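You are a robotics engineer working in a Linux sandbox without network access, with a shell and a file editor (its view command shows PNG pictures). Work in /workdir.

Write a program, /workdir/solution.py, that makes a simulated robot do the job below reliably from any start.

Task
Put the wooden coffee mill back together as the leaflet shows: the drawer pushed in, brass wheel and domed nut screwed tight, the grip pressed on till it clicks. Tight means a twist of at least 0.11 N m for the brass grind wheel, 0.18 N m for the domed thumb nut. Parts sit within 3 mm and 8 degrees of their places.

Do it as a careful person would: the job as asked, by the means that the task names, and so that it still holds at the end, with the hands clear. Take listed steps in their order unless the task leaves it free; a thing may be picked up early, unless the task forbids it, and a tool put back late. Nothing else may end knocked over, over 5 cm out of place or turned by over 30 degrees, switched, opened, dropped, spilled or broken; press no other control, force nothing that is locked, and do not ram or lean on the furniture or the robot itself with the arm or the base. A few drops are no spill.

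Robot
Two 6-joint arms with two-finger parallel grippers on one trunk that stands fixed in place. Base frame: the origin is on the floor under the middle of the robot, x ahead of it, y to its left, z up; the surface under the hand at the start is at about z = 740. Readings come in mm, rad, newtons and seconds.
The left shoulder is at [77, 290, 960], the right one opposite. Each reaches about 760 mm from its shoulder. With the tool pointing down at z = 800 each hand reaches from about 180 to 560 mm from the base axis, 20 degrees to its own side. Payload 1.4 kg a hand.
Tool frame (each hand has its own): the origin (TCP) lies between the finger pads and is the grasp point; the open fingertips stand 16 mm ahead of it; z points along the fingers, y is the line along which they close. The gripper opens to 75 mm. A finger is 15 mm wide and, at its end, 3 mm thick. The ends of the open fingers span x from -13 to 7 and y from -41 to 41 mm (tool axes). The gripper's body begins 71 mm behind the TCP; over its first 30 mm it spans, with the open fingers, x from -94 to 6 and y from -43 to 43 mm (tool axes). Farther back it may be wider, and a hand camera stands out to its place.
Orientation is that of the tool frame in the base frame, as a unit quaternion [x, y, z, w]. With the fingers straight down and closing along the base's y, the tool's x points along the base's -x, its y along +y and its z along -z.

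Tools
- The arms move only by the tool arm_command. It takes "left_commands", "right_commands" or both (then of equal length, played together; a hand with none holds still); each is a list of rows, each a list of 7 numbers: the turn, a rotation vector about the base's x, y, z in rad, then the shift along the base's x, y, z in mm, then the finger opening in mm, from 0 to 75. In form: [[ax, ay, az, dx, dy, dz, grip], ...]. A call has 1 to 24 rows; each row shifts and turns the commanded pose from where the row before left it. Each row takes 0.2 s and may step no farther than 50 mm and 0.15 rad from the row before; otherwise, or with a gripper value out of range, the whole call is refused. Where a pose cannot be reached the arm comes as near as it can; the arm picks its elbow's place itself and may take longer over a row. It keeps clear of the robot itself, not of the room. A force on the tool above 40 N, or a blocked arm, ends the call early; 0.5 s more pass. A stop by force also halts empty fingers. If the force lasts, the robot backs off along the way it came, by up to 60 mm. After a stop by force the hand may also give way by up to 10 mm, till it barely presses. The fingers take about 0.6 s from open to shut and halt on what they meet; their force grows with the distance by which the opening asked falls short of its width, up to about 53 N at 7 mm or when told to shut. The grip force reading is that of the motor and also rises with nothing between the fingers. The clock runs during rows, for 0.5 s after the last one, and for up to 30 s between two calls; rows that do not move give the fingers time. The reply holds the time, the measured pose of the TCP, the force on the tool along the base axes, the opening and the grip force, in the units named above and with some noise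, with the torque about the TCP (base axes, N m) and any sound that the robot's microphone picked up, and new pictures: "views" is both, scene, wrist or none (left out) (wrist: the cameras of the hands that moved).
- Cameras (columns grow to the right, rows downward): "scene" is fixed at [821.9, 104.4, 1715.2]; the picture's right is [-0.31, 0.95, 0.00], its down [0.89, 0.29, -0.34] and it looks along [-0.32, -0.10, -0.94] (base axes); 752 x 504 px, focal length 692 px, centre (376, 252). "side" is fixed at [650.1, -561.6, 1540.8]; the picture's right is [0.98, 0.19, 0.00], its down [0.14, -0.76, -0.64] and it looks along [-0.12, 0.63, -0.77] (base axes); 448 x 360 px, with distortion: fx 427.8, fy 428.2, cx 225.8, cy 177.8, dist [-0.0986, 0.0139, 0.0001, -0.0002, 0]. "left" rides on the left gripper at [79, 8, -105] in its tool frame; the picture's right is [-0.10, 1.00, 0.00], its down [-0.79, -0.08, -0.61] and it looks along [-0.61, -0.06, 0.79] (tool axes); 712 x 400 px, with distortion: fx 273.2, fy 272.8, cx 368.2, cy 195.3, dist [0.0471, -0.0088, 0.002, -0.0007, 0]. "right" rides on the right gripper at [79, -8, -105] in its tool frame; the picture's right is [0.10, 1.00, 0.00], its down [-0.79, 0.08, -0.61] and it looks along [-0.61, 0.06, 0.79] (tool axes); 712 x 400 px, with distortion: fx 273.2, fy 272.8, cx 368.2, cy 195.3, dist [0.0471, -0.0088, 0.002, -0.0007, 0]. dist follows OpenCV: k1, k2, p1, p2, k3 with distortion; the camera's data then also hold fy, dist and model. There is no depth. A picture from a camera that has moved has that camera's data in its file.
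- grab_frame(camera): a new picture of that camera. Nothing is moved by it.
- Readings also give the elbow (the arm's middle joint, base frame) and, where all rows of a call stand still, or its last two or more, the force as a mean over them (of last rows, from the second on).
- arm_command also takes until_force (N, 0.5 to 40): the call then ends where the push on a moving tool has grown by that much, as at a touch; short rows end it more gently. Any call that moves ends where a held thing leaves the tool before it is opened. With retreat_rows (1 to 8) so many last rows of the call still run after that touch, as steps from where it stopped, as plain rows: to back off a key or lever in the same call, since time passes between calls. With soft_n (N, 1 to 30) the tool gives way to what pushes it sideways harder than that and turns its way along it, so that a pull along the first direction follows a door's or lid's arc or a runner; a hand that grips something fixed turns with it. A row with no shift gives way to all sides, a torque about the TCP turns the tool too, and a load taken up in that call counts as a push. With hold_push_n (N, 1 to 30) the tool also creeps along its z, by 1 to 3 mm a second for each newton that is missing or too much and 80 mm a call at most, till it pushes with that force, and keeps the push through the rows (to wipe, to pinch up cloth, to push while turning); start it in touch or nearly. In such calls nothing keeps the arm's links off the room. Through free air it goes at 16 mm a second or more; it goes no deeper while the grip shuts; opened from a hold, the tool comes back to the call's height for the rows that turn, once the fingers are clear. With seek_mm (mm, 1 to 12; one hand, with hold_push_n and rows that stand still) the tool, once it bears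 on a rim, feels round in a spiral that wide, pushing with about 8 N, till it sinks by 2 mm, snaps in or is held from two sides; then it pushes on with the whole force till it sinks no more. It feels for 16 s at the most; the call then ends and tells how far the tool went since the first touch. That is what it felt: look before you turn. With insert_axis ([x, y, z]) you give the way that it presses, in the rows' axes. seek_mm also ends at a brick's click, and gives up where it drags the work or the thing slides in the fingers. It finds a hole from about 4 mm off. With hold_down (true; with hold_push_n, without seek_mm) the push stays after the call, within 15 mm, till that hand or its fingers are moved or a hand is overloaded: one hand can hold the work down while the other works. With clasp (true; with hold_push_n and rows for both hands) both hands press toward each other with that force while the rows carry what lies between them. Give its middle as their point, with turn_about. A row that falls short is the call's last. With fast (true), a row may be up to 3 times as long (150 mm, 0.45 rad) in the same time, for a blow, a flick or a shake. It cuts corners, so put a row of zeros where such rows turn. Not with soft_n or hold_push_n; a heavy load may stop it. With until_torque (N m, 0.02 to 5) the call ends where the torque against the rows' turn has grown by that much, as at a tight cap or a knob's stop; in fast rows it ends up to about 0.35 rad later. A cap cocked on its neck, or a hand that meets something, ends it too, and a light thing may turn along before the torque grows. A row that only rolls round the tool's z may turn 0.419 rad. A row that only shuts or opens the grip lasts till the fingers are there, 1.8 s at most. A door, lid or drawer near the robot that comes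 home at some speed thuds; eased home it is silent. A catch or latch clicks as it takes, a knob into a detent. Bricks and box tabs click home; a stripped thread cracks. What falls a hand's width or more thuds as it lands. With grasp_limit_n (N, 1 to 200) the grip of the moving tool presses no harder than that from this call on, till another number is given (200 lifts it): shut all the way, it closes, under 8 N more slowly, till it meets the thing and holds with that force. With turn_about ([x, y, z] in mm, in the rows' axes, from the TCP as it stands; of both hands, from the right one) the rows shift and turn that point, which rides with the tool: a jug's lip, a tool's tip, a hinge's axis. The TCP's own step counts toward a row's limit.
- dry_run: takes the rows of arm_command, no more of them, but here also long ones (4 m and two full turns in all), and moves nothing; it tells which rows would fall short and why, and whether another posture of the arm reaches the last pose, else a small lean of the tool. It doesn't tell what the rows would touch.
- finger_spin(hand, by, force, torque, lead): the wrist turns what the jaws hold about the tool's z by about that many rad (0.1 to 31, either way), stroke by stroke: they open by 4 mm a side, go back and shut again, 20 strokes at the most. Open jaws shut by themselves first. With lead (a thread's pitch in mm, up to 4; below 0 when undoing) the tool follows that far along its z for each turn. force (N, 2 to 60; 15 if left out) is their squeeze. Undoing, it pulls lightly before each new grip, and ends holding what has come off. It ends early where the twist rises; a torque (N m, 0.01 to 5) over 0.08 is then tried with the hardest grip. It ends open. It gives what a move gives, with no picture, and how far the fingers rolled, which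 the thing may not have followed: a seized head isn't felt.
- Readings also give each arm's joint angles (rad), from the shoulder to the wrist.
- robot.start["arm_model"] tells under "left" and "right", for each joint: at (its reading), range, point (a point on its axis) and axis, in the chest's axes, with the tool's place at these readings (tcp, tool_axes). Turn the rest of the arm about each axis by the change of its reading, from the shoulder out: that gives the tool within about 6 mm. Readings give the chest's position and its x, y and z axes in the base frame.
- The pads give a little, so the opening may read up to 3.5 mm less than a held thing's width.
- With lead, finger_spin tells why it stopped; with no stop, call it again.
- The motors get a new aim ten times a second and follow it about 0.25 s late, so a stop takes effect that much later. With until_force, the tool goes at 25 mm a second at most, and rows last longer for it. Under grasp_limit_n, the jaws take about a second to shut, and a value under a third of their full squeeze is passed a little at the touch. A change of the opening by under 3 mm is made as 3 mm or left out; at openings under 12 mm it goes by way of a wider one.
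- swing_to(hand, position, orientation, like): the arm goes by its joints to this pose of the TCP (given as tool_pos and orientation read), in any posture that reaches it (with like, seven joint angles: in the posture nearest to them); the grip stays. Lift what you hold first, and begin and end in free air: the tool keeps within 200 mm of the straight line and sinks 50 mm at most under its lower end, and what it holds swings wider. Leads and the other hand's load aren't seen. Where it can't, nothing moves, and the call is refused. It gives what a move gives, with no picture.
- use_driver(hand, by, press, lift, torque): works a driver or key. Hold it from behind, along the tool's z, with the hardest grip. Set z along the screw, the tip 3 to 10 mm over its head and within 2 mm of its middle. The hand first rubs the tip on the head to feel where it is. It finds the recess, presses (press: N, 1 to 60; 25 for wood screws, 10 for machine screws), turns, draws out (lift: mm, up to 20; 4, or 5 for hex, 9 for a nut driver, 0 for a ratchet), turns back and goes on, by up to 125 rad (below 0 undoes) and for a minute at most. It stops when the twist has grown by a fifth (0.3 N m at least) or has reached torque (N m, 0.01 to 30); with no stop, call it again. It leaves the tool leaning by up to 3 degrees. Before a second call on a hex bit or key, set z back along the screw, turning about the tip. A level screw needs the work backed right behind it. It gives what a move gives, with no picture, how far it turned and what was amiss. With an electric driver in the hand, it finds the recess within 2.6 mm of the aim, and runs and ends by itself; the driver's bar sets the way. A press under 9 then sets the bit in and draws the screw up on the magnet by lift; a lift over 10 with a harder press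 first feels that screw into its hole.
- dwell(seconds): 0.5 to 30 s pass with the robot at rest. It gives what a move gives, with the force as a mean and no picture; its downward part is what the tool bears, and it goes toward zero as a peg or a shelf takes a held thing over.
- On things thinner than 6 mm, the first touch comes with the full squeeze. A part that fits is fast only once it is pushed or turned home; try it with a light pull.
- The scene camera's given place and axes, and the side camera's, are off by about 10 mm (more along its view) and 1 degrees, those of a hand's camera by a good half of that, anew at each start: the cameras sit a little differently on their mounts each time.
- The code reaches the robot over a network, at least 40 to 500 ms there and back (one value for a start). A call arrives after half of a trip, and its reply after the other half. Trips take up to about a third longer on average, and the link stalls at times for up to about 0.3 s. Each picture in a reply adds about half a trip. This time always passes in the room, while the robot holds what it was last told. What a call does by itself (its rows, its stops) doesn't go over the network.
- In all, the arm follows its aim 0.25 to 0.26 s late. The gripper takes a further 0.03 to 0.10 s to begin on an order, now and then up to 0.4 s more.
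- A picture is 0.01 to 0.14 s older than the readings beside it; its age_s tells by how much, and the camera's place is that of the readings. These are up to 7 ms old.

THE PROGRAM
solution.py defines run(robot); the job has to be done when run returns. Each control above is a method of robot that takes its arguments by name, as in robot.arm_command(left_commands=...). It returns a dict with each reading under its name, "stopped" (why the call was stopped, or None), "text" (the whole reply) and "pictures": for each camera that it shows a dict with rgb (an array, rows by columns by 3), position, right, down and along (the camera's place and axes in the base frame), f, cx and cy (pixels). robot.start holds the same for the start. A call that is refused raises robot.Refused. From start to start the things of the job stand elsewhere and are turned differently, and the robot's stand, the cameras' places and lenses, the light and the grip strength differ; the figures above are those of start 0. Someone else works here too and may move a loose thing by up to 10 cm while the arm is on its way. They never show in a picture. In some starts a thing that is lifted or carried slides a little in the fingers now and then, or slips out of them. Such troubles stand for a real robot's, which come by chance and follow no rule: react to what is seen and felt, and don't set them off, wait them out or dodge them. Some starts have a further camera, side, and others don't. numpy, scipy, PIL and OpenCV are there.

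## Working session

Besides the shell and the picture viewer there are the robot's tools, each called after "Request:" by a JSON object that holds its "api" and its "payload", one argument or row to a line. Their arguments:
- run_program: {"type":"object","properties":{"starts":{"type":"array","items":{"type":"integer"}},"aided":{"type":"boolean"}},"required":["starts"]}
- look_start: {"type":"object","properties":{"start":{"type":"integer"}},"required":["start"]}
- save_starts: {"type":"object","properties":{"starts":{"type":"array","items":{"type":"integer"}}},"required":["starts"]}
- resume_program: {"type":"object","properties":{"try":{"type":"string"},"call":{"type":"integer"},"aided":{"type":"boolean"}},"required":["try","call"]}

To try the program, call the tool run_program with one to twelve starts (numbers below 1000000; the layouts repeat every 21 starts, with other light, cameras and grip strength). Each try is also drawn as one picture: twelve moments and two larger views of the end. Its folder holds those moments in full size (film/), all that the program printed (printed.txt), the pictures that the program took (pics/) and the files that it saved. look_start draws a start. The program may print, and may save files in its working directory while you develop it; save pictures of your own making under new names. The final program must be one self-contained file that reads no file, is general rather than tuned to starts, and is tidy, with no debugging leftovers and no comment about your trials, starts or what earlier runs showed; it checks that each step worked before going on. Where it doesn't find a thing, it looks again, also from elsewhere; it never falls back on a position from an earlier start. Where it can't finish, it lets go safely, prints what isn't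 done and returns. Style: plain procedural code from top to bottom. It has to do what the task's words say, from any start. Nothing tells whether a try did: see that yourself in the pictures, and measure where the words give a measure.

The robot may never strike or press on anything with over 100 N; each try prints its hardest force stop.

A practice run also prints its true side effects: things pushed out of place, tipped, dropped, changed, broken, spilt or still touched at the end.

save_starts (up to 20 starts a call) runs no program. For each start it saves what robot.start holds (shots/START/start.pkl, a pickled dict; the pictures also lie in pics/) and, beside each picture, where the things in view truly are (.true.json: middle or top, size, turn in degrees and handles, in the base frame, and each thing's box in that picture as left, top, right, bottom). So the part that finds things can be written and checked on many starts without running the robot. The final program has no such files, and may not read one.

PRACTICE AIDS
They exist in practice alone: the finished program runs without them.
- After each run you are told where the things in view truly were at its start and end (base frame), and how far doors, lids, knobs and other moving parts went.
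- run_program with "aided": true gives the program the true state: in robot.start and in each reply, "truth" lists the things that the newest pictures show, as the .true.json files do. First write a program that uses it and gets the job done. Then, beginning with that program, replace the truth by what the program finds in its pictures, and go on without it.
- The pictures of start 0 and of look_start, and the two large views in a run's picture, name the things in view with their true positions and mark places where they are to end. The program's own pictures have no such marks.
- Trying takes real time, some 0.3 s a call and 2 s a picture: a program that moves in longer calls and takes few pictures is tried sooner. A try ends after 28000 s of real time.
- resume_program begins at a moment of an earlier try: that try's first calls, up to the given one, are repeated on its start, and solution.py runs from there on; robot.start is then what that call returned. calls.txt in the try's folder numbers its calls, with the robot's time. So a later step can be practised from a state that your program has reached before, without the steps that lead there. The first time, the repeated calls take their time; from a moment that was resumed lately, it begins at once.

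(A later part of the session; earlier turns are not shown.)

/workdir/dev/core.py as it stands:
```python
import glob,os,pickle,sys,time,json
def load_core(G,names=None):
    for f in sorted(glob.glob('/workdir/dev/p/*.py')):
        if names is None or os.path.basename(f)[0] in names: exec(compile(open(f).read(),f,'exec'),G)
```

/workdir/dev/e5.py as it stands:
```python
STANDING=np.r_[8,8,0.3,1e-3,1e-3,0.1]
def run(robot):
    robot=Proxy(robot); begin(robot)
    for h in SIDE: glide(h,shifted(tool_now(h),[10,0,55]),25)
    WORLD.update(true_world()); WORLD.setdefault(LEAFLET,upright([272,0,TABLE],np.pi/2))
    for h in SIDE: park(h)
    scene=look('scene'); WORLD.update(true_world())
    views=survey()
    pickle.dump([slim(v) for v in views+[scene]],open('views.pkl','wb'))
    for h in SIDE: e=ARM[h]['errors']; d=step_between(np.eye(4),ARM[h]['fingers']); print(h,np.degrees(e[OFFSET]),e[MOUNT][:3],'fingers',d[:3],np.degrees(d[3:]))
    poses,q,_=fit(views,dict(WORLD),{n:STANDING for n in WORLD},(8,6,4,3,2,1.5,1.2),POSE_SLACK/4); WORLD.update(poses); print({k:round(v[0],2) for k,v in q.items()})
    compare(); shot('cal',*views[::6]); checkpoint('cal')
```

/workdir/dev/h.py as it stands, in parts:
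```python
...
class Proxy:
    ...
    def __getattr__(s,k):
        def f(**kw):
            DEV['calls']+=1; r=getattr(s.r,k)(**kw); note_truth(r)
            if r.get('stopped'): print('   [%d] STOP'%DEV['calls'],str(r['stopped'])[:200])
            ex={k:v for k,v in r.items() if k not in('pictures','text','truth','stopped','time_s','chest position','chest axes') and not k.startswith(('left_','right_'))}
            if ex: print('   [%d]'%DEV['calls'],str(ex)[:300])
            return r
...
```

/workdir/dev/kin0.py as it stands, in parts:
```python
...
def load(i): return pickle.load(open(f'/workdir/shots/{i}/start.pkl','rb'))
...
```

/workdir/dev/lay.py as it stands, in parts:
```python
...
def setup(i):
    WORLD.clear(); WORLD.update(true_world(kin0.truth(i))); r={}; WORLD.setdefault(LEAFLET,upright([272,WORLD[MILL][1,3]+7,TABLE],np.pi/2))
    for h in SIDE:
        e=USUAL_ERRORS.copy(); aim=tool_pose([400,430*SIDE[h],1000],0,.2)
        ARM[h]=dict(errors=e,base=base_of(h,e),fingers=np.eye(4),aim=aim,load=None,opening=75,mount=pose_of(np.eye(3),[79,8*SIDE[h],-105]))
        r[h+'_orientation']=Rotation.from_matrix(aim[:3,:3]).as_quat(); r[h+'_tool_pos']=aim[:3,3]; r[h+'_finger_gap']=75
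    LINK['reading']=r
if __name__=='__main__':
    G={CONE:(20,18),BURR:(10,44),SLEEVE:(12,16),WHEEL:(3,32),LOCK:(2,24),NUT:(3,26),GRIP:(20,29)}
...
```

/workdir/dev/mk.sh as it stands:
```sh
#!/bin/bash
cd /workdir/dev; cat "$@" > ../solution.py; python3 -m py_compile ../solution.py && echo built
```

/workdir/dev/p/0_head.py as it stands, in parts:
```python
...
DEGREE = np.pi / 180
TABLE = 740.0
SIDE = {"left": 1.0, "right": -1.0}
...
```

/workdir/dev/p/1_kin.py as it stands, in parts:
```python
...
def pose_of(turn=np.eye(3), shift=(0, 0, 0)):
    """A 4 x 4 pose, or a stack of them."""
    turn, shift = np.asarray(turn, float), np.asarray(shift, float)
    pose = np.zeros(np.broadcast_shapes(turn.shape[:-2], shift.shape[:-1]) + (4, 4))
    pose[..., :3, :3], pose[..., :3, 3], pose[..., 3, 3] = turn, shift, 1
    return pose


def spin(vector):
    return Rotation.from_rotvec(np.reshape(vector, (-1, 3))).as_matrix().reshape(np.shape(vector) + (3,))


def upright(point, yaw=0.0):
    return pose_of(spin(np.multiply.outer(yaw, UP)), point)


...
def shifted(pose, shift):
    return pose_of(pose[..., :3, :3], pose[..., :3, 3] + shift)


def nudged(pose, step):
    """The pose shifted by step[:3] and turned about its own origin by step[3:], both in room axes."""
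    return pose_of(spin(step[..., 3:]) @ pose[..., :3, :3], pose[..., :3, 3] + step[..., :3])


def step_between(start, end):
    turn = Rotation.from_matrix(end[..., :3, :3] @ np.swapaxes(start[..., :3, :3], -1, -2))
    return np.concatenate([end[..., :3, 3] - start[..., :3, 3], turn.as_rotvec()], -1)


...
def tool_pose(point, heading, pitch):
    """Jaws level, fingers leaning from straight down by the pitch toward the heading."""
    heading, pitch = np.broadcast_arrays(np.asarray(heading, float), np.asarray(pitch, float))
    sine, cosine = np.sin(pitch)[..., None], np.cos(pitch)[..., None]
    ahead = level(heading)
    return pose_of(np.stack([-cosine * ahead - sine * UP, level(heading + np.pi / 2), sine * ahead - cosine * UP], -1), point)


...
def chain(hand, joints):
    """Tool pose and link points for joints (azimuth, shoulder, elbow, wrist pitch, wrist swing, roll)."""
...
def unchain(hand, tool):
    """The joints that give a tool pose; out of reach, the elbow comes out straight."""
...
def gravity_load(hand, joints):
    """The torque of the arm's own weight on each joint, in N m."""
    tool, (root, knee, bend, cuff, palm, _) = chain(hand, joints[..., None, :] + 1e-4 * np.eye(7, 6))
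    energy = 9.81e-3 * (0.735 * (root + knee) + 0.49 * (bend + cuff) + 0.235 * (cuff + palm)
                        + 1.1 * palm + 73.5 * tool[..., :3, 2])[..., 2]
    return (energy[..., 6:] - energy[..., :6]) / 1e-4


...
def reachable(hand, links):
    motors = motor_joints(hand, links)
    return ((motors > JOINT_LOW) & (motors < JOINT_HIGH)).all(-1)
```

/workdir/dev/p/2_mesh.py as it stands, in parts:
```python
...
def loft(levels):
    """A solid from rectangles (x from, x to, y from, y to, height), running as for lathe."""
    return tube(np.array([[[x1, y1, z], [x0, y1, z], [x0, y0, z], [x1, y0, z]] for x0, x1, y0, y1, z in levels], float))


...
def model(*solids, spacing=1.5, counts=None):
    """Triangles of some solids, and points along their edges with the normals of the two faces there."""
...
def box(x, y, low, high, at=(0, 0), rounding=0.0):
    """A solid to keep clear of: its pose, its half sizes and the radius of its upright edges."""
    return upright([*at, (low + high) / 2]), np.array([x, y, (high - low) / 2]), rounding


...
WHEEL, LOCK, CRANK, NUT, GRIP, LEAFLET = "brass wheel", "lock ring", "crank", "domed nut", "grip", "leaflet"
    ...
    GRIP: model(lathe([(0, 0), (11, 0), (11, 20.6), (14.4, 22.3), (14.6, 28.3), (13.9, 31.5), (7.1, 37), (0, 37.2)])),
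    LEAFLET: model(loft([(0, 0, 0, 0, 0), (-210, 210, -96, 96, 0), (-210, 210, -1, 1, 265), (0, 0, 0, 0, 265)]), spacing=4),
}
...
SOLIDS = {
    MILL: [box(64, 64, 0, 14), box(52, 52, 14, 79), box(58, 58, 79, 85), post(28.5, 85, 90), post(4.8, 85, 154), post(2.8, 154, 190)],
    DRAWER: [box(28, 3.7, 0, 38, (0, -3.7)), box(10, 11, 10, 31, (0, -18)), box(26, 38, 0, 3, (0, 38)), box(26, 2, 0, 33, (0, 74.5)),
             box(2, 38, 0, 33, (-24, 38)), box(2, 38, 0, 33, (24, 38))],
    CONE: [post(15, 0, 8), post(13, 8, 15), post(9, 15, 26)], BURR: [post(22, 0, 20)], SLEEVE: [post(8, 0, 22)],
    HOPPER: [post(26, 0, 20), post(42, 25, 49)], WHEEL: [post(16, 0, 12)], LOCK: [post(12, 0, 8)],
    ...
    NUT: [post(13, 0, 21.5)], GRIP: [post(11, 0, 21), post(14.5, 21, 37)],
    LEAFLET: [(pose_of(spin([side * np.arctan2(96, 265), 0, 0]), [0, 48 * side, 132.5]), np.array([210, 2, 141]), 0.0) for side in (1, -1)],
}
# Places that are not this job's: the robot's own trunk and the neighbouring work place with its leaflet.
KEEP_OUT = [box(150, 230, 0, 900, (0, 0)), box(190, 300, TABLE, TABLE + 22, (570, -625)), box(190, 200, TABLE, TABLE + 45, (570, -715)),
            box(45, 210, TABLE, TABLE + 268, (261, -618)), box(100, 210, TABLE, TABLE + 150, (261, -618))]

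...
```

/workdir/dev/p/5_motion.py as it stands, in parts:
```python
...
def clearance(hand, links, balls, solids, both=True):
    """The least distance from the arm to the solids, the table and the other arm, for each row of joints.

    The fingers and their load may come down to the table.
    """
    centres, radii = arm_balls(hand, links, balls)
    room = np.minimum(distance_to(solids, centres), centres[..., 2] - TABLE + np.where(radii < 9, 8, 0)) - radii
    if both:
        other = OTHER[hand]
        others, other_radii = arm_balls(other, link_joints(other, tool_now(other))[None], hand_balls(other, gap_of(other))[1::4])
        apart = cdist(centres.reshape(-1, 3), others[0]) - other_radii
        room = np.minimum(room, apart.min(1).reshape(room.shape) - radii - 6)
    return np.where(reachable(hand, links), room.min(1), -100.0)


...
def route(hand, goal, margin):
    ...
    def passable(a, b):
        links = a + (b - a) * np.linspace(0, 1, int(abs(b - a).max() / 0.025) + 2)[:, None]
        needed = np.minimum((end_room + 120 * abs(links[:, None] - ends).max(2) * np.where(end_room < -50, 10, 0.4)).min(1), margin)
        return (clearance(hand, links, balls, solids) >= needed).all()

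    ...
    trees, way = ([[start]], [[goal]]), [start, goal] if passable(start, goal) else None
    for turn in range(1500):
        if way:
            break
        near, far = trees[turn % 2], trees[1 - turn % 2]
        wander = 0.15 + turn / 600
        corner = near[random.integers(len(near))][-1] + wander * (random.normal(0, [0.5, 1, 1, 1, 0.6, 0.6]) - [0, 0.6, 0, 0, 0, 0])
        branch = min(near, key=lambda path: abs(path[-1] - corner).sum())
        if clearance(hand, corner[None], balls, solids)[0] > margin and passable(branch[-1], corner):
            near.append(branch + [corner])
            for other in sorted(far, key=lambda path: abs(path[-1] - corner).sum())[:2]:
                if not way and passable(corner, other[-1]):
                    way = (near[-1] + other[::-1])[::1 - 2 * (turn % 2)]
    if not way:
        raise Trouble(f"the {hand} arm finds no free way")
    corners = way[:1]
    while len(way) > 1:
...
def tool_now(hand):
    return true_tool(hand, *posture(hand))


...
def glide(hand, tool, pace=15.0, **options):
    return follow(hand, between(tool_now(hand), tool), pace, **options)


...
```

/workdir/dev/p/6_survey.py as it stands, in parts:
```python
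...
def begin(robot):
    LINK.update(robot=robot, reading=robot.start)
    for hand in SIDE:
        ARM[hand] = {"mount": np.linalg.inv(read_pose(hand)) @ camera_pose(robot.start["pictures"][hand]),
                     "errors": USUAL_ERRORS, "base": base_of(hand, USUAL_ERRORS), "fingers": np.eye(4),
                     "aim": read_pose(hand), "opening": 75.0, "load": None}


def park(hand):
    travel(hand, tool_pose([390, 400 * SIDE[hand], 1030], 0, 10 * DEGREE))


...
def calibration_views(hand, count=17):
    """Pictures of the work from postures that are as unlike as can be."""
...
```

View /workdir/v/a.png

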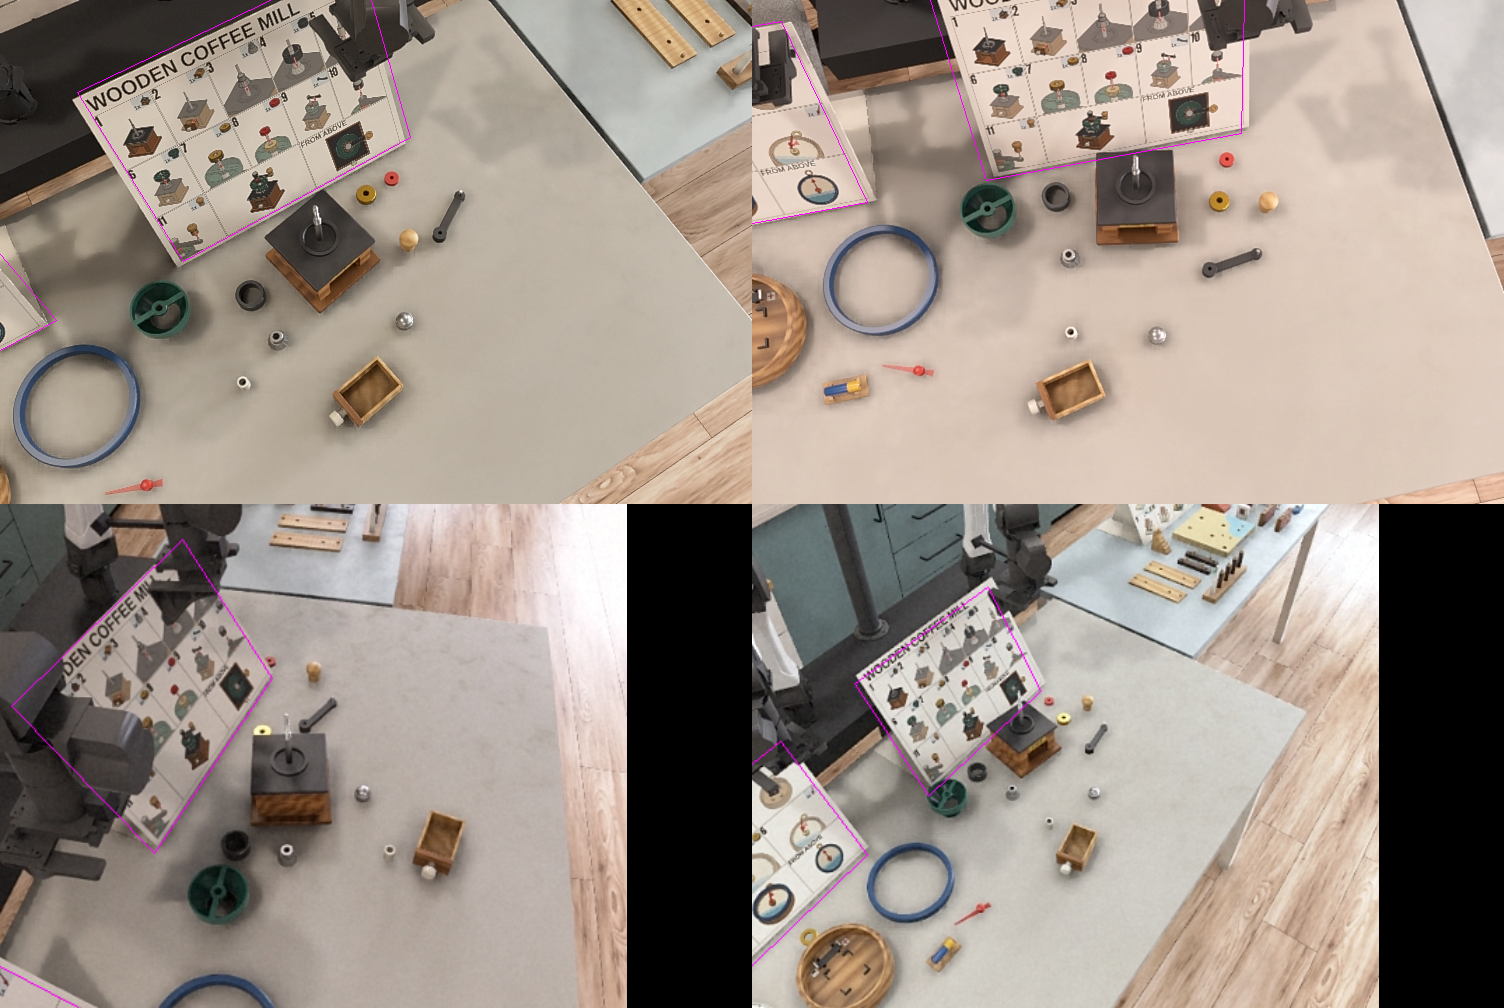

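```bash
cd /workdir/dev; python3 - <<'E'
s=open('p/2_mesh.py').read()
s=s.replace('''    LEAFLET: model(loft([(0, 0, 0, 0, 0), (-210, 210, -96, 96, 0), (-210, 210, -1, 1, 265), (0, 0, 0, 0, 265)]), spacing=4),''',
'''    LEAFLET: model(loft([(0, 0, -93, -93, 2), (-210, 210, -96, -90, 2), (-210, 210, 55, 61, 264), (0, 0, 58, 58, 264)]), spacing=4),''')
s=s.replace('''    LEAFLET: [(pose_of(spin([side * np.arctan2(96, 265), 0, 0]), [0, 48 * side, 132.5]), np.array([210, 2, 141]), 0.0) for side in (1, -1)],''',
'''    LEAFLET: [(pose_of(spin([-30 * DEGREE, 0, 0]), [0, -17.5, 133]), np.array([210, 3, 152]), 0.0), box(210, 96, 0, 6), box(30, 50, 0, 170, (0, 48))],''')
s=s.replace('''KEEP_OUT = [box(150, 230, 0, 900, (0, 0)), box(190, 300, TABLE, TABLE + 22, (570, -625)), box(190, 200, TABLE, TABLE + 45, (570, -715)),
            box(45, 210, TABLE, TABLE + 268, (261, -618)), box(100, 210, TABLE, TABLE + 150, (261, -618))]''',
'''KEEP_OUT = [box(150, 230, 0, 900), box(190, 300, TABLE, TABLE + 22, (570, -625)), box(190, 200, TABLE, TABLE + 45, (570, -715)),
            box(400, 200, TABLE, TABLE + 270, (500, 830)),
            *((upright([261, -620, TABLE], np.pi / 2) @ pose, half + 4, 0.0) for pose, half, _ in SOLIDS[LEAFLET])]''')
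s=s.replace("the robot's own trunk and the neighbouring work place with its leaflet.","the robot's own trunk and the neighbouring work places with their leaflets.")
open('p/2_mesh.py','w').write(s)
s=open('p/6_survey.py').read()
s=s.replace("tool_pose([390, 400 * SIDE[hand], 1030], 0, 10 * DEGREE)","tool_pose([390, 400 * SIDE[hand], 1020], 0, 20 * DEGREE)")
open('p/6_survey.py','w').write(s)
s=open('e5.py').read()
s=s.replace("glide(h,shifted(tool_now(h),[10,0,55]),25)","glide(h,tool_pose(tool_now(h)[:3,3]+[30,0,35],0,20*DEGREE),25)")
open('e5.py','w').write(s)
s=open('h.py').read()
s=s.replace('''not k.startswith(('left_','right_'))''','''not k.startswith(('left_','right_')) and 'joints allow' not in k''')
open('h.py','w').write(s)
E
cat lay3.py; python3 lay3.py 2>&1 | tail -30; ./mk.sh p/*.py h.py e5.py
```

```text
from lay import *
JOINT_LOW[2]=0.36
for i,n in [(0,NUT),(2,NUT),(9,NUT),(11,NUT),(12,NUT),(13,NUT),(14,NUT),(15,NUT),(18,NUT),(13,GRIP),(14,GRIP)]:
    setup(i); c=WORLD[n][:3,3]; z,w={NUT:(9,26),GRIP:(26,29)}[n]
    for h in SIDE:
        d=c-ARM_ROOT*[1,SIDE[h],1]; az=np.arctan2(d[1],d[0]); out=f'{i} {n[-4:]} {c[:2]} {h[0]} rad {np.hypot(*d[:2]):.0f} az {np.degrees(az):.0f} lfy {WORLD[LEAFLET][1,3]:.0f}'
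        if np.hypot(*d[:2])>730: continue
        H,P,Z=np.meshgrid(az+np.radians(np.arange(-60,61,3)),np.radians(np.arange(30,65,2)),[-4,0,3])
        T=tool_pose(c+(z+Z[...,None])*UP,H,P)@upright([1,0,-14])
        for lab,skip in (('all',[k for k in WORLD if k not in(MILL,LEAFLET)]),('noleaf',[k for k in WORLD if k!=MILL]),('nomill',[k for k in WORLD if k!=LEAFLET])):
            room=room_for(h,T,hand_balls(h,w+12),solids_but(*skip),False); k=np.unravel_index(room.argmax(),room.shape); out+=' | %s %.0f (%.0f,%.0f)'%(lab,room[k],np.degrees(H[k]),np.degrees(P[k]))
        H,P,Rl=np.meshgrid(az+np.radians(np.arange(-60,61,5)),np.radians(np.arange(30,75,4)),np.radians(np.arange(-130,131,13)))
        for ext in (0,20,35):
            T=tool_pose(c+[0,0,6]+level(az)*ext,H,P)@upright([0,0,0],Rl)@upright([0,0,-15])
            room=room_for(h,T,hand_balls(h,0),solids_but(*[k for k in WORLD if k not in(MILL,LEAFLET)]),False); k=np.unravel_index(room.argmax(),room.shape); out+=' | +%d %.0f (%.0f,%.0f,%.0f)'%(ext,room[k],np.degrees(H[k]),np.degrees(P[k]),np.degrees(Rl[k]))
        print(out)
0  nut [619.  -1.] l rad 635 az -28 lfy 70 | all -6 (-64,54) | noleaf 10 (-79,50) | nomill 14 (-28,48) | +0 0 (-48,54,-52) | +20 -2 (-53,54,13) | +35 -5 (-18,42,-104)
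0  nut [619.  -1.] r rad 634 az 28 lfy 70 | all -3 (37,34) | noleaf -3 (37,34) | nomill 15 (13,34) | +0 9 (73,62,78) | +20 9 (63,50,39) | +35 10 (58,46,117)
2  nut [661. -20.] l rad 681 az -28 lfy -10 | all 5 (-58,52) | noleaf 14 (-43,46) | nomill 5 (-58,52) | +0 11 (-68,58,78) | +20 12 (-43,54,-91) | +35 10 (-43,62,-78)
2  nut [661. -20.] r rad 663 az 25 lfy -10 | all 1 (61,52) | noleaf 15 (19,40) | nomill 1 (61,52) | +0 12 (55,54,91) | +20 11 (55,58,91) | +35 8 (50,62,91)
9  nut [693.  45.] l rad 682 az -22 lfy -25 | all 14 (-37,46) | noleaf 14 (-37,46) | nomill 14 (-37,46) | +0 12 (-7,34,-91) | +20 12 (-22,42,-91) | +35 12 (-17,46,-91)
9  nut [693.  45.] r rad 721 az 29 lfy -25 | all -20 (23,58) | noleaf -6 (29,56) | nomill -20 (23,58) | +0 -17 (49,70,65) | +20 -20 (14,66,52) | +35 -22 (9,70,52)
11  nut [571.  30.] l rad 578 az -28 lfy -24 | all 12 (-88,48) | noleaf 12 (-88,48) | nomill 15 (-64,30) | +0 12 (-63,30,-91) | +20 12 (-68,34,-91) | +35 12 (-68,42,-91)
11  nut [571.  30.] r rad 608 az 33 lfy -24 | all -6 (60,38) | noleaf 3 (93,50) | nomill 14 (18,42) | +0 -8 (83,46,-26) | +20 -6 (38,38,78) | +35 -3 (58,54,-13)
12  nut [680.  53.] l rad 667 az -22 lfy -6 | all 14 (-49,46) | noleaf 14 (-34,42) | nomill 14 (-49,46) | +0 12 (-22,34,-91) | +20 12 (-22,38,-91) | +35 12 (-27,46,-91)
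12  nut [680.  53.] r rad 713 az 30 lfy -6 | all -17 (51,60) | noleaf -0 (27,54) | nomill -17 (51,60) | +0 -11 (55,70,65) | +20 -16 (45,70,91) | +35 -20 (65,74,-78)
13  nut [633.  20.] l rad 638 az -26 lfy 10 | all 4 (-32,52) | noleaf 15 (-38,34) | nomill 4 (-32,52) | +0 12 (-66,54,-91) | +20 11 (-61,62,-78) | +35 8 (-56,54,-104)
13  nut [633.  20.] r rad 656 az 29 lfy 10 | all 5 (59,52) | noleaf 15 (44,40) | nomill 5 (59,52) | +0 11 (74,58,-78) | +20 11 (74,62,-78) | +35 10 (59,62,78)
14  nut [562.   1.] l rad 584 az -31 lfy -10 | all 11 (-91,46) | noleaf 11 (-91,44) | nomill 15 (-43,36) | +0 12 (-86,46,-91) | +20 12 (-81,54,-91) | +35 12 (-81,58,-91)
14  nut [562.   1.] r rad 585 az 31 lfy -10 | all 5 (82,52) | noleaf 15 (88,34) | nomill 15 (13,40) | +0 11 (71,62,78) | +20 8 (76,62,78) | +35 5 (36,42,104)
15  nut [693.  26.] l rad 690 az -23 lfy -10 | all 10 (-44,50) | noleaf 14 (-26,48) | nomill 10 (-44,50) | +0 12 (-18,38,-91) | +20 12 (-18,46,-91) | +35 12 (-53,54,91)
15  nut [693.  26.] r rad 712 az 27 lfy -10 | all -16 (48,58) | noleaf -0 (27,54) | nomill -16 (48,58) | +0 -1 (47,66,91) | +20 -9 (37,66,91) | +35 -16 (27,66,91)
18  nut [705.   9.] l rad 708 az -24 lfy 15 | all -11 (-48,58) | noleaf 5 (-24,52) | nomill -11 (-48,58) | +0 1 (-44,66,-78) | +20 -7 (-69,74,65) | +35 -12 (-34,70,-91)
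18  nut [705.   9.] r rad 715 az 26 lfy 15 | all -6 (35,56) | noleaf -6 (35,56) | nomill -6 (35,56) | +0 12 (31,54,91) | +20 8 (31,62,78) | +35 1 (26,66,78)
13 grip [723.  72.] l rad 701 az -19 lfy 10 | all 11 (-46,56) | noleaf 27 (-19,50) | nomill 11 (-46,56) | +0 12 (-29,46,-91) | +20 12 (-29,54,-91) | +35 8 (-54,66,65)
14 grip [750. 128.] l rad 711 az -14 lfy -10 | all 17 (-26,54) | noleaf 17 (-26,54) | nomill 17 (-26,54) | +0 12 (-34,42,91) | +20 12 (-34,50,91) | +35 12 (11,58,-91)
built
```

Request:
{"api": "run_program", "payload": {
  "starts": [1,7],
  "aided": true
}}

```text
start 1: the program crashed; ended at 35 s after 21 calls; force stops 0; side effects: none; picture: runs/009_start1/film.png
truly, at the start (base frame, mm): table mill box middle [524.0, -15.0, 835.0], turned 87.0 degrees; cone burr middle [518.0, -150.0, 753.0], turned 118.0 degrees; ring burr middle [438.0, -157.0, 750.0], turned 74.0 degrees; white sleeve middle [528.0, -219.0, 751.0], turned 88.0 degrees; green hopper middle [437.0, -252.0, 764.0], turned 90.0 degrees; red lock ring middle [446.0, 145.0, 744.0], turned 80.0 degrees; black crank middle [547.0, 153.0, 751.0], turned 66.0 degrees; grounds tray middle [655.0, -159.0, 759.0], turned 21.0 degrees; brass grind wheel middle [458.0, 93.0, 746.0], turned 105.0 degrees; domed thumb nut middle [679.0, 117.0, 751.0], turned 68.0 degrees; wooden crank grip middle [734.0, 121.0, 759.0], turned 99.0 degrees; leaflet middle [261.0, -620.0, 873.0], turned 90.0 degrees; blue clock rim middle [490.0, -415.0, 749.0], turned 90.0 degrees; deck board middle [380.0, 730.0, 747.0], turned 180.0 degrees; tide clock case middle [515.0, -620.0, 760.0], turned 90.0 degrees
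truly, at the end (base frame, mm): table mill box middle [524.0, -15.0, 835.0], turned 87.0 degrees; cone burr middle [518.0, -150.0, 753.0], turned 118.0 degrees; ring burr middle [438.0, -157.0, 750.0], turned 74.0 degrees; white sleeve middle [528.0, -219.0, 751.0], turned 88.0 degrees; green hopper middle [437.0, -252.0, 764.0], turned 90.0 degrees; red lock ring middle [446.0, 145.0, 744.0], turned 80.0 degrees; black crank middle [547.0, 153.0, 751.0], turned 66.0 degrees; grounds tray middle [655.0, -159.0, 759.0], turned 21.0 degrees; brass grind wheel middle [458.0, 93.0, 746.0], turned 105.0 degrees; domed thumb nut middle [679.0, 117.0, 751.0], turned 68.0 degrees; wooden crank grip middle [734.0, 121.0, 759.0], turned 99.0 degrees; blue clock rim middle [490.0, -415.0, 749.0], turned 90.0 degrees; leaflet middle [269.0, 2.0, 873.0], turned 88.0 degrees; leaflet middle [261.0, -620.0, 873.0], turned 90.0 degrees; red clock hand middle [633.0, -393.0, 746.0], turned 160.0 degrees; tide clock case middle [515.0, -620.0, 760.0], turned 90.0 degrees
   [5] {'taken': ''}
   [7] {'taken': ''}
   [9] {'taken': ''}
   [11] {'taken': ''}
   [13] {'taken': ''}
   [15] {'taken': ''}
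   [17] {'taken': ''}
   [19] {'taken': ''}
   [21] {'taken': ''}
Traceback (most recent call last):
  File "solution.py", line 996, in run
    views=survey()
  File "solution.py", line 915, in survey
    views = [view for hand in SIDE for view in calibration_views(hand)]
                                               ~~~~~~~~~~~~~~~~~^^^^^^
  File "solution.py", line 885, in calibration_views
    travel(hand, tools[last], margin=24, opening=(75, 45, 20)[len(views) % 3], rest=2)
    ~~~~~~^^^^^^^^^^^^^^^^^^^^^^^^^^^^^^^^^^^^^^^^^^^^^^^^^^^^^^^^^^^^^^^^^^^^^^^^^^^^
  File "solution.py", line 828, in travel
    corners = route(hand, link_joints(hand, tool), margin)
  File "solution.py", line 744, in route
    raise Trouble(f"the {hand} arm finds no free way")
<run_path>.Trouble: the left arm finds no free way

start 7: the program crashed; ended at 46 s after 31 calls; force stops 0; side effects: none; picture: runs/009_start7/film.png
truly, at the start (base frame, mm): table mill box middle [471.0, -4.0, 835.0], turned 103.0 degrees; cone burr middle [550.0, -126.0, 753.0], turned 72.0 degrees; ring burr middle [470.0, -129.0, 750.0], turned 121.0 degrees; white sleeve middle [584.0, -198.0, 751.0], turned 61.0 degrees; green hopper middle [434.0, -252.0, 764.0], turned 94.0 degrees; red lock ring middle [405.0, 160.0, 744.0], turned 79.0 degrees; black crank middle [510.0, 205.0, 751.0], turned 122.0 degrees; grounds tray middle [688.0, -62.0, 759.0], turned 10.0 degrees; brass grind wheel middle [410.0, 109.0, 746.0], turned 76.0 degrees; domed thumb nut middle [622.0, 51.0, 751.0], turned 111.0 degrees; wooden crank grip middle [517.0, 122.0, 759.0], turned 70.0 degrees; leaflet middle [261.0, -620.0, 873.0], turned 90.0 degrees; leaflet middle [269.0, 3.0, 873.0],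 turned 91.0 degrees; blue clock rim middle [490.0, -415.0, 749.0], turned 90.0 degrees; tide clock case middle [515.0, -620.0, 760.0], turned 90.0 degrees; clock cell middle [644.0, -485.0, 755.0], turned 90.0 degrees
truly, at the end (base frame, mm): table mill box middle [471.0, -4.0, 835.0], turned 103.0 degrees; cone burr middle [550.0, -126.0, 753.0], turned 72.0 degrees; ring burr middle [470.0, -129.0, 750.0], turned 121.0 degrees; white sleeve middle [584.0, -198.0, 751.0], turned 61.0 degrees; green hopper middle [434.0, -252.0, 764.0], turned 94.0 degrees; red lock ring middle [405.0, 160.0, 744.0], turned 79.0 degrees; black crank middle [510.0, 205.0, 751.0], turned 122.0 degrees; grounds tray middle [688.0, -62.0, 759.0], turned 10.0 degrees; brass grind wheel middle [410.0, 109.0, 746.0], turned 76.0 degrees; domed thumb nut middle [622.0, 51.0, 751.0], turned 111.0 degrees; wooden crank grip middle [517.0, 122.0, 759.0], turned 70.0 degrees; blue clock rim middle [490.0, -415.0, 749.0], turned 90.0 degrees; leaflet middle [261.0, -620.0, 873.0], turned 90.0 degrees; leaflet middle [269.0, 3.0, 873.0], turned 91.0 degrees; tide clock case middle [515.0, -620.0, 760.0], turned 90.0 degrees; red clock hand middle [634.0, -393.0, 746.0], turned 160.0 degrees
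   [5] {'taken': ''}
   [7] {'taken': ''}
   [9] {'taken': ''}
   [11] {'taken': ''}
   [13] {'taken': ''}
   [15] {'taken': ''}
   [17] {'taken': ''}
   [19] {'taken': ''}
   [21] {'taken': ''}
   [23] {'taken': ''}
   [25] {'taken': ''}
   [27] {'taken': ''}
   [29] {'taken': ''}
   [31] {'taken': ''}
Traceback (most recent call last):
  File "solution.py", line 996, in run
    views=survey()
  File "solution.py", line 915, in survey
    views = [view for hand in SIDE for view in calibration_views(hand)]
                                               ~~~~~~~~~~~~~~~~~^^^^^^
  File "solution.py", line 885, in calibration_views
    travel(hand, tools[last], margin=24, opening=(75, 45, 20)[len(views) % 3], rest=2)
    ~~~~~~^^^^^^^^^^^^^^^^^^^^^^^^^^^^^^^^^^^^^^^^^^^^^^^^^^^^^^^^^^^^^^^^^^^^^^^^^^^^
  File "solution.py", line 828, in travel
    corners = route(hand, link_joints(hand, tool), margin)
  File "solution.py", line 744, in route
    raise Trouble(f"the {hand} arm finds no free way")
<run_path>.Trouble: the left arm finds no free way
```

```bash
cd /workdir/dev; python3 - <<'E'
s=open('p/5_motion.py').read()
s=s.replace("    return np.where(reachable(hand, links), room.min(1), -100.0)\n","    return room.min(1)\n")
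s=s.replace('''        needed = np.minimum((end_room + 120 * abs(links[:, None] - ends).max(2) * np.where(end_room < -50, 10, 0.4)).min(1), margin)''',
'''        needed = np.minimum((end_room + 50 * abs(links[:, None] - ends).max(2)).min(1), margin)''')
s=s.replace("if clearance(hand, corner[None], balls, solids)[0] > margin and passable(branch[-1], corner):","if reachable(hand, corner) and clearance(hand, corner[None], balls, solids)[0] > margin and passable(branch[-1], corner):")
open('p/5_motion.py','w').write(s)
s=open('h.py').read()
s=s.replace("'time_s','chest position'","'time_s','taken','chest position'")
open('h.py','w').write(s)
E
cat > fake.py <<'E'
from lay import *
class Fake:
    def __init__(s,i):
        s.start=kin0.load(i); s.aim={h:pose_of(Rotation.from_quat(s.start[h+'_orientation']).as_matrix(),s.start[h+'_tool_pos']) for h in SIDE}; s.gap={h:75. for h in SIDE}; s.t=0; s.calls=0; s.bad=0
    def reading(s):
        r={'stopped':None,'time_s':s.t}
        for h in SIDE:
            T=shifted(s.aim[h],[0,0,-10]); r[h+'_tool_pos']=T[:3,3]; r[h+'_orientation']=Rotation.from_matrix(T[:3,:3]).as_quat(); r[h+'_finger_gap']=s.gap[h]; r[h+'_force']=[0,0,0]; r[h+'_torque']=[0,0,0]
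        return r
    def arm_command(s,**k):
        s.calls+=1
        for h in SIDE:
            for row in k.get(h+'_commands',[]):
                assert np.linalg.norm(row[:3])<=.15 and np.linalg.norm(row[3:6])<=50,row
                s.aim[h]=nudged(s.aim[h],np.r_[row[3:6],row[:3]]); s.gap[h]=row[6]; s.t+=.2; q=unchain(h,s.aim[h])
                if (q<[-1.5,-1.6,.26,-1.57,-1.57,-2.09]).any() or (q>[1.5,2.1,3.1,1.57,1.57,2.09]).any(): s.bad+=1; print('  limit',h,q)
        s.t+=.5; return s.reading()
    def dwell(s,seconds): return s.reading()
def fake(i):
    setup(i); r=Fake(i); begin(r); return r
E
cat > t7.py <<'E'
exec(open('fake.py').read().replace('from lay import *',open('lay.py').read().split("if __name__")[0]))
look=lambda h:None
for i in range(20):
    t=time.time(); r=fake(i)
    for h in SIDE: glide(h,tool_pose(tool_now(h)[:3,3]+[30,0,35],0,20*DEGREE),25)
    for h in SIDE: park(h)
    for h in SIDE: calibration_views(h)
    print(i,r.calls,round(r.t),r.bad,'cpu %.1f'%(time.time()-t))
E
python3 t7.py; ./mk.sh p/*.py h.py e5.py
```

```text
  limit left [-0.2  1.1  0.2  1.6 -0.7  1.1]
  limit left [-0.2  1.1  0.2  1.6 -0.7  1.1]
  limit left [-0.2  1.1  0.2  1.6 -0.7  1.1]
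  limit right [ 0.4  1.   0.2  1.6  0.3 -0.7]
  limit right [ 0.3  1.   0.2  1.6  0.3 -0.8]
  limit right [ 0.3  1.   0.2  1.6  0.4 -0.9]
  limit right [ 0.3  1.   0.2  1.6  0.4 -0.9]
  limit right [ 0.3  1.   0.2  1.6  0.4 -0.9]
  limit right [ 0.3  1.   0.2  1.6  0.4 -0.9]
  limit right [ 0.3  1.   0.2  1.6  0.4 -0.9]
  limit right [ 0.3  1.   0.2  1.6  0.5 -1. ]
  limit right [ 0.2  1.1  0.2  1.6  0.5 -1.1]
  limit right [ 0.2  1.1  0.2  1.5  0.6 -1.2]
  limit right [ 0.2  1.2  0.2  1.5  0.7 -1.3]
0 40 104 14 cpu 1.0
1 41 110 0 cpu 1.0
2 40 107 0 cpu 1.0
  limit right [ 0.2  1.2  0.2  1.5  0.7 -1.3]
  limit right [ 0.2  1.1  0.2  1.6  0.6 -1.2]
  limit right [ 0.2  1.1  0.2  1.6  0.5 -1.1]
  limit right [ 0.3  1.   0.2  1.6  0.5 -1. ]
  limit right [ 0.3  1.   0.2  1.6  0.4 -1. ]
  limit right [ 0.3  1.   0.2  1.6  0.4 -0.9]
  limit right [ 0.3  1.   0.2  1.6  0.4 -0.9]
  limit right [ 0.3  1.   0.2  1.6  0.4 -0.9]
  limit right [ 0.3  1.   0.2  1.6  0.4 -0.9]
3 43 108 9 cpu 1.1
4 40 104 0 cpu 0.9
5 42 110 0 cpu 1.1
6 40 108 0 cpu 1.0
  limit left [-0.2  1.2  0.2  1.6 -0.6  1.5]
  limit left [-0.2  1.2  0.2  1.6 -0.6  1.5]
  limit left [-0.2  1.2  0.2  1.6 -0.6  1.5]
7 40 106 3 cpu 1.0
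  limit right [ 0.3  1.   0.2  1.6  0.4 -0.9]
  limit right [ 0.3  1.   0.2  1.6  0.4 -0.9]
  limit right [ 0.3  1.   0.2  1.6  0.4 -0.9]
  limit right [ 0.3  1.   0.2  1.6  0.4 -0.9]
  limit right [ 0.3  1.   0.2  1.6  0.4 -1. ]
  limit right [ 0.3  1.   0.2  1.6  0.5 -1. ]
  limit right [ 0.2  1.1  0.2  1.6  0.5 -1.1]
  limit right [ 0.2  1.1  0.2  1.6  0.6 -1.2]
8 40 104 8 cpu 0.9
9 43 113 0 cpu 1.1
  limit right [ 0.3  1.   0.3  1.6  0.3 -0.7]
  limit right [ 0.4  1.   0.3  1.6  0.2 -0.6]
  limit right [ 0.4  1.   0.3  1.6  0.2 -0.6]
  limit right [ 0.4  1.   0.3  1.6  0.2 -0.6]
  limit right [ 0.4  1.   0.3  1.6  0.2 -0.6]
  limit right [ 0.4  1.   0.3  1.6  0.2 -0.6]
  limit right [ 0.4  1.   0.3  1.6  0.2 -0.5]
10 42 110 7 cpu 1.0
  limit left [-0.7  0.9  0.2  1.2 -0.   0.2]
  limit left [-0.7  0.9  0.2  1.2 -0.   0.2]
  limit left [-0.7  0.9  0.2  1.2 -0.   0.2]
  limit left [-0.7  0.9  0.2  1.2 -0.   0.2]
  limit left [-0.7  0.9  0.2  1.2 -0.   0.2]
  limit left [-0.7  0.9  0.2  1.2 -0.   0.2]
11 43 116 6 cpu 1.3
12 40 105 0 cpu 0.9
13 40 108 0 cpu 1.0
14 41 109 0 cpu 0.9
15 40 107 0 cpu 1.0
16 40 105 0 cpu 0.9
  limit left [-0.2  1.1  0.4  1.6 -0.6  1.6]
  limit left [-0.2  1.1  0.4  1.6 -0.6  1.6]
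  limit left [-0.2  1.1  0.4  1.6 -0.6  1.6]
17 40 106 3 cpu 0.9
  limit right [ 0.6  0.9  0.2  1.6  0.  -0.3]
  limit right [ 0.6  0.9  0.2  1.5  0.  -0.3]
  limit right [ 0.6  0.8  0.2  1.5  0.  -0.3]
  limit right [ 0.6  0.8  0.2  1.5  0.  -0.3]
  limit right [ 0.6  0.8  0.2  1.5  0.  -0.3]
  limit right [ 0.6  0.8  0.2  1.5  0.  -0.3]
  limit right [ 0.6  0.8  0.2  1.5  0.1 -0.4]
18 42 113 7 cpu 1.1
  limit right [ 0.6  0.9  0.2  1.6  0.  -0.2]
  limit right [ 0.6  0.9  0.2  1.6 -0.  -0.2]
  limit right [ 0.6  0.8  0.2  1.5 -0.  -0.2]
  limit right [ 0.6  0.8  0.2  1.5 -0.  -0.2]
  limit right [ 0.6  0.8  0.2  1.5 -0.  -0.2]
  limit right [ 0.6  0.8  0.2  1.5 -0.  -0.2]
  limit right [ 0.6  0.8  0.2  1.5 -0.  -0.2]
  limit right [ 0.6  0.8  0.2  1.5 -0.  -0.2]
19 41 108 8 cpu 1.0
built
```

```bash
cd /workdir/dev; cat > t8.py <<'E'
from t2 import *
import kin0
print(kin0.load(0)['arm_model']['left']['range'])
RES=pickle.load(open('cal4.pkl','rb')); Q=[];L=[];G=[];S=[];C=[]
for run,(allv,A) in RES.items():
    for h in SIDE:
        vs=[v for v in allv if v['camera']==h and v['tag']=='cal']
        q=np.array([v['joints'] for v in vs]); l=np.array([v['lag'] for v in vs]); g=gravity_load(h,q)
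        d=step_between(chain(h,q)[0],chain(h,q+l)[0])
        print(run,h,np.degrees(l.mean(0)),np.degrees(l.std(0)),'cart',d[:,:3].mean(0),np.degrees(d[:,3:].std(0)))
        Q+=[q[1:]];L+=[l[1:]];G+=[g[1:]];S+=[np.sign(np.diff(q,axis=0))]
Q,L,G,S=map(np.vstack,(Q,L,G,S)); print(G.mean(0),G.std(0))
for j in range(6):
    A=np.c_[np.ones(len(Q)),G[:,1],G[:,2],S[:,j]]; c=np.linalg.lstsq(A,L[:,j],rcond=None)[0]; print(j,np.degrees(c),'res',np.degrees((A@c-L[:,j]).std()))
for j in (1,2):
    A=np.c_[G[:,j],S[:,j]]; c=np.linalg.lstsq(A,L[:,j],rcond=None)[0]; print(j,c*1000,'res',np.degrees((A@c-L[:,j]).std()))
print(np.degrees(L[:,1:4].sum(1).mean()),np.degrees(L[:,1:4].sum(1).std()))
E
python3 t8.py
```

```text
[[-2.58309, 3.01942], [-1.53589, 2.05949], [0.0, 0.0], [0.03491, 3.05433], [-1.53589, 1.53589], [0.03491, 3.10669], [-2.05949, 2.05949]]
005_start3 left [ 0.18  0.19 -3.61  3.47 -0.05  0.15] [0.13 0.92 1.36 0.68 0.25 0.29] cart [ 2.26  0.71 13.9 ] [0.23 0.3  0.22]
005_start3 right [-0.03  0.61 -4.2   3.79 -0.04 -0.2 ] [0.16 0.81 1.39 0.64 0.24 0.2 ] cart [ 2.84  0.42 13.56] [0.22 0.23 0.19]
006_start7 left [-0.13  0.19 -5.22  4.89  0.35 -0.19] [0.12 1.15 1.52 0.61 0.25 0.23] cart [ 3.41 -0.99 20.49] [0.26 0.27 0.2 ]
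006_start7 right [-0.03  0.53 -4.52  4.02 -0.01 -0.07] [0.16 1.13 2.04 0.94 0.21 0.24] cart [ 2.2   0.31 15.49] [0.17 0.2  0.23]
006_start1 left [ 0.12  0.36 -4.    3.71 -0.13  0.11] [0.16 1.26 2.01 0.84 0.27 0.26] cart [ 2.16 -0.09 13.79] [0.2  0.32 0.21]
006_start1 right [-0.09  0.46 -3.89  3.67  0.08 -0.22] [0.14 0.86 1.16 0.44 0.2  0.26] cart [ 2.2   0.01 13.15] [0.18 0.32 0.23]
006_start8 left [ 0.11  0.43 -4.16  3.97 -0.11  0.36] [0.12 1.02 1.52 0.58 0.27 0.26] cart [ 2.33  0.01 14.44] [0.22 0.34 0.19]
006_start8 right [ 0.03  0.63 -4.14  3.68 -0.17 -0.16] [0.15 0.84 1.4  0.69 0.23 0.25] cart [ 2.93  0.53 13.05] [0.22 0.31 0.23]
[ 0.    9.87  5.42  0.37 -0.    0.  ] [0.   1.37 0.27 0.33 0.36 0.  ]
0 [-0.26  0.03  0.    0.05] res 0.16324293647969856
1 [-2.59  0.42 -0.21  0.05] res 0.8359098285914713
2 [-3.67 -0.54  0.88  0.22] res 1.40902070788001
3 [ 4.24  0.19 -0.41  0.08] res 0.7450978222387259
4 [ 0.56 -0.02 -0.07  0.19] res 0.20998339976209776
5 [-0.56  0.02  0.07  0.12] res 0.28454901302366586
1 [0.78 3.7 ] res 0.9719442739768535
2 [-13.59   5.91] res 1.6752464518211625
0.10063643345096733 0.33813800437834923
```

```bash
cd /workdir/dev; cat > t8.py <<'E'
from t2 import *
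RES=pickle.load(open('cal4.pkl','rb')); rows=[]; k=0
for run,(allv,A) in RES.items():
    for h in SIDE:
        vs=[v for v in allv if v['camera']==h and v['tag']=='cal']
        q=np.array([v['joints'] for v in vs]); l=np.array([v['lag'] for v in vs]); g=gravity_load(h,q)
        cuff=lambda q:chain(h,q)[1][3]
        d=cuff(q+l)-cuff(q); J=np.stack([(cuff(q+1e-4*np.eye(6)[j])-cuff(q))/1e-4 for j in range(3)],-1); s=np.sign(np.diff(q,axis=0))
        print(run,h,d.mean(0),d.std(0))
        for i in range(1,len(q)):
            c=np.zeros((3,24)); c[:,3*k:3*k+3]=np.eye(3)
            rows.append((np.c_[c,J[i][:,1:]*g[i,1:3],J[i]*s[i-1,:3]],d[i]))
        k+=1
A=np.vstack([r[0] for r in rows]); b=np.concatenate([r[1] for r in rows])
for cols in (range(29),[*range(24),26,27,28],range(24,29)):
    c=np.linalg.lstsq(A[:,cols],b,rcond=None)[0]; print(c[:-5].reshape(-1,3).T if len(c)==29 else '',c[-5:]*1000,'res',(A[:,cols]@c-b).reshape(-1,3).std(0))
E
python3 t8.py
```

```text
005_start3 left [ 2.19  0.68 13.78] [1.39 0.97 2.15]
005_start3 right [ 3.4   0.73 13.69] [1.12 1.31 1.29]
006_start7 left [ 2.76 -1.75 20.66] [1.33 1.05 1.86]
006_start7 right [ 2.2   0.36 15.44] [1.45 1.12 1.7 ]
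006_start1 left [ 2.44  0.09 13.73] [1.34 1.12 2.18]
006_start1 right [ 2.96  0.18 13.31] [1.57 1.03 1.96]
006_start8 left [ 3.02 -0.08 14.45] [1.23 0.86 2.23]
006_start8 right [ 3.33  1.18 13.29] [0.99 1.05 1.81]
[[ 2.01  3.16  2.53  2.09  2.25  2.69  2.87  3.06]
 [ 0.77  0.55 -1.54  0.33  0.15  0.13 -0.03  1.11]
 [14.27 14.6  21.34 15.89 14.13 13.73 14.92 14.2 ]] [ 0.11 -0.11  1.4   4.43  1.42] res [0.97 0.86 1.08]
 [ 1167.2  13929.19     1.44     4.49     1.35] res [0.97 0.86 1.09]
 [  0.03 -10.98   0.95   3.52  -0.4 ] res [2.99 1.36 2.81]
```

```bash
cd /workdir/dev; sed -i 's/^USUAL_LAG = .*/USUAL_LAG = np.array([0.0, 0.0, 2.0])/' p/0_head.py; python3 t7.py | grep -c limit;  ./mk.sh p/*.py h.py e5.py
```

```text
0
built
```

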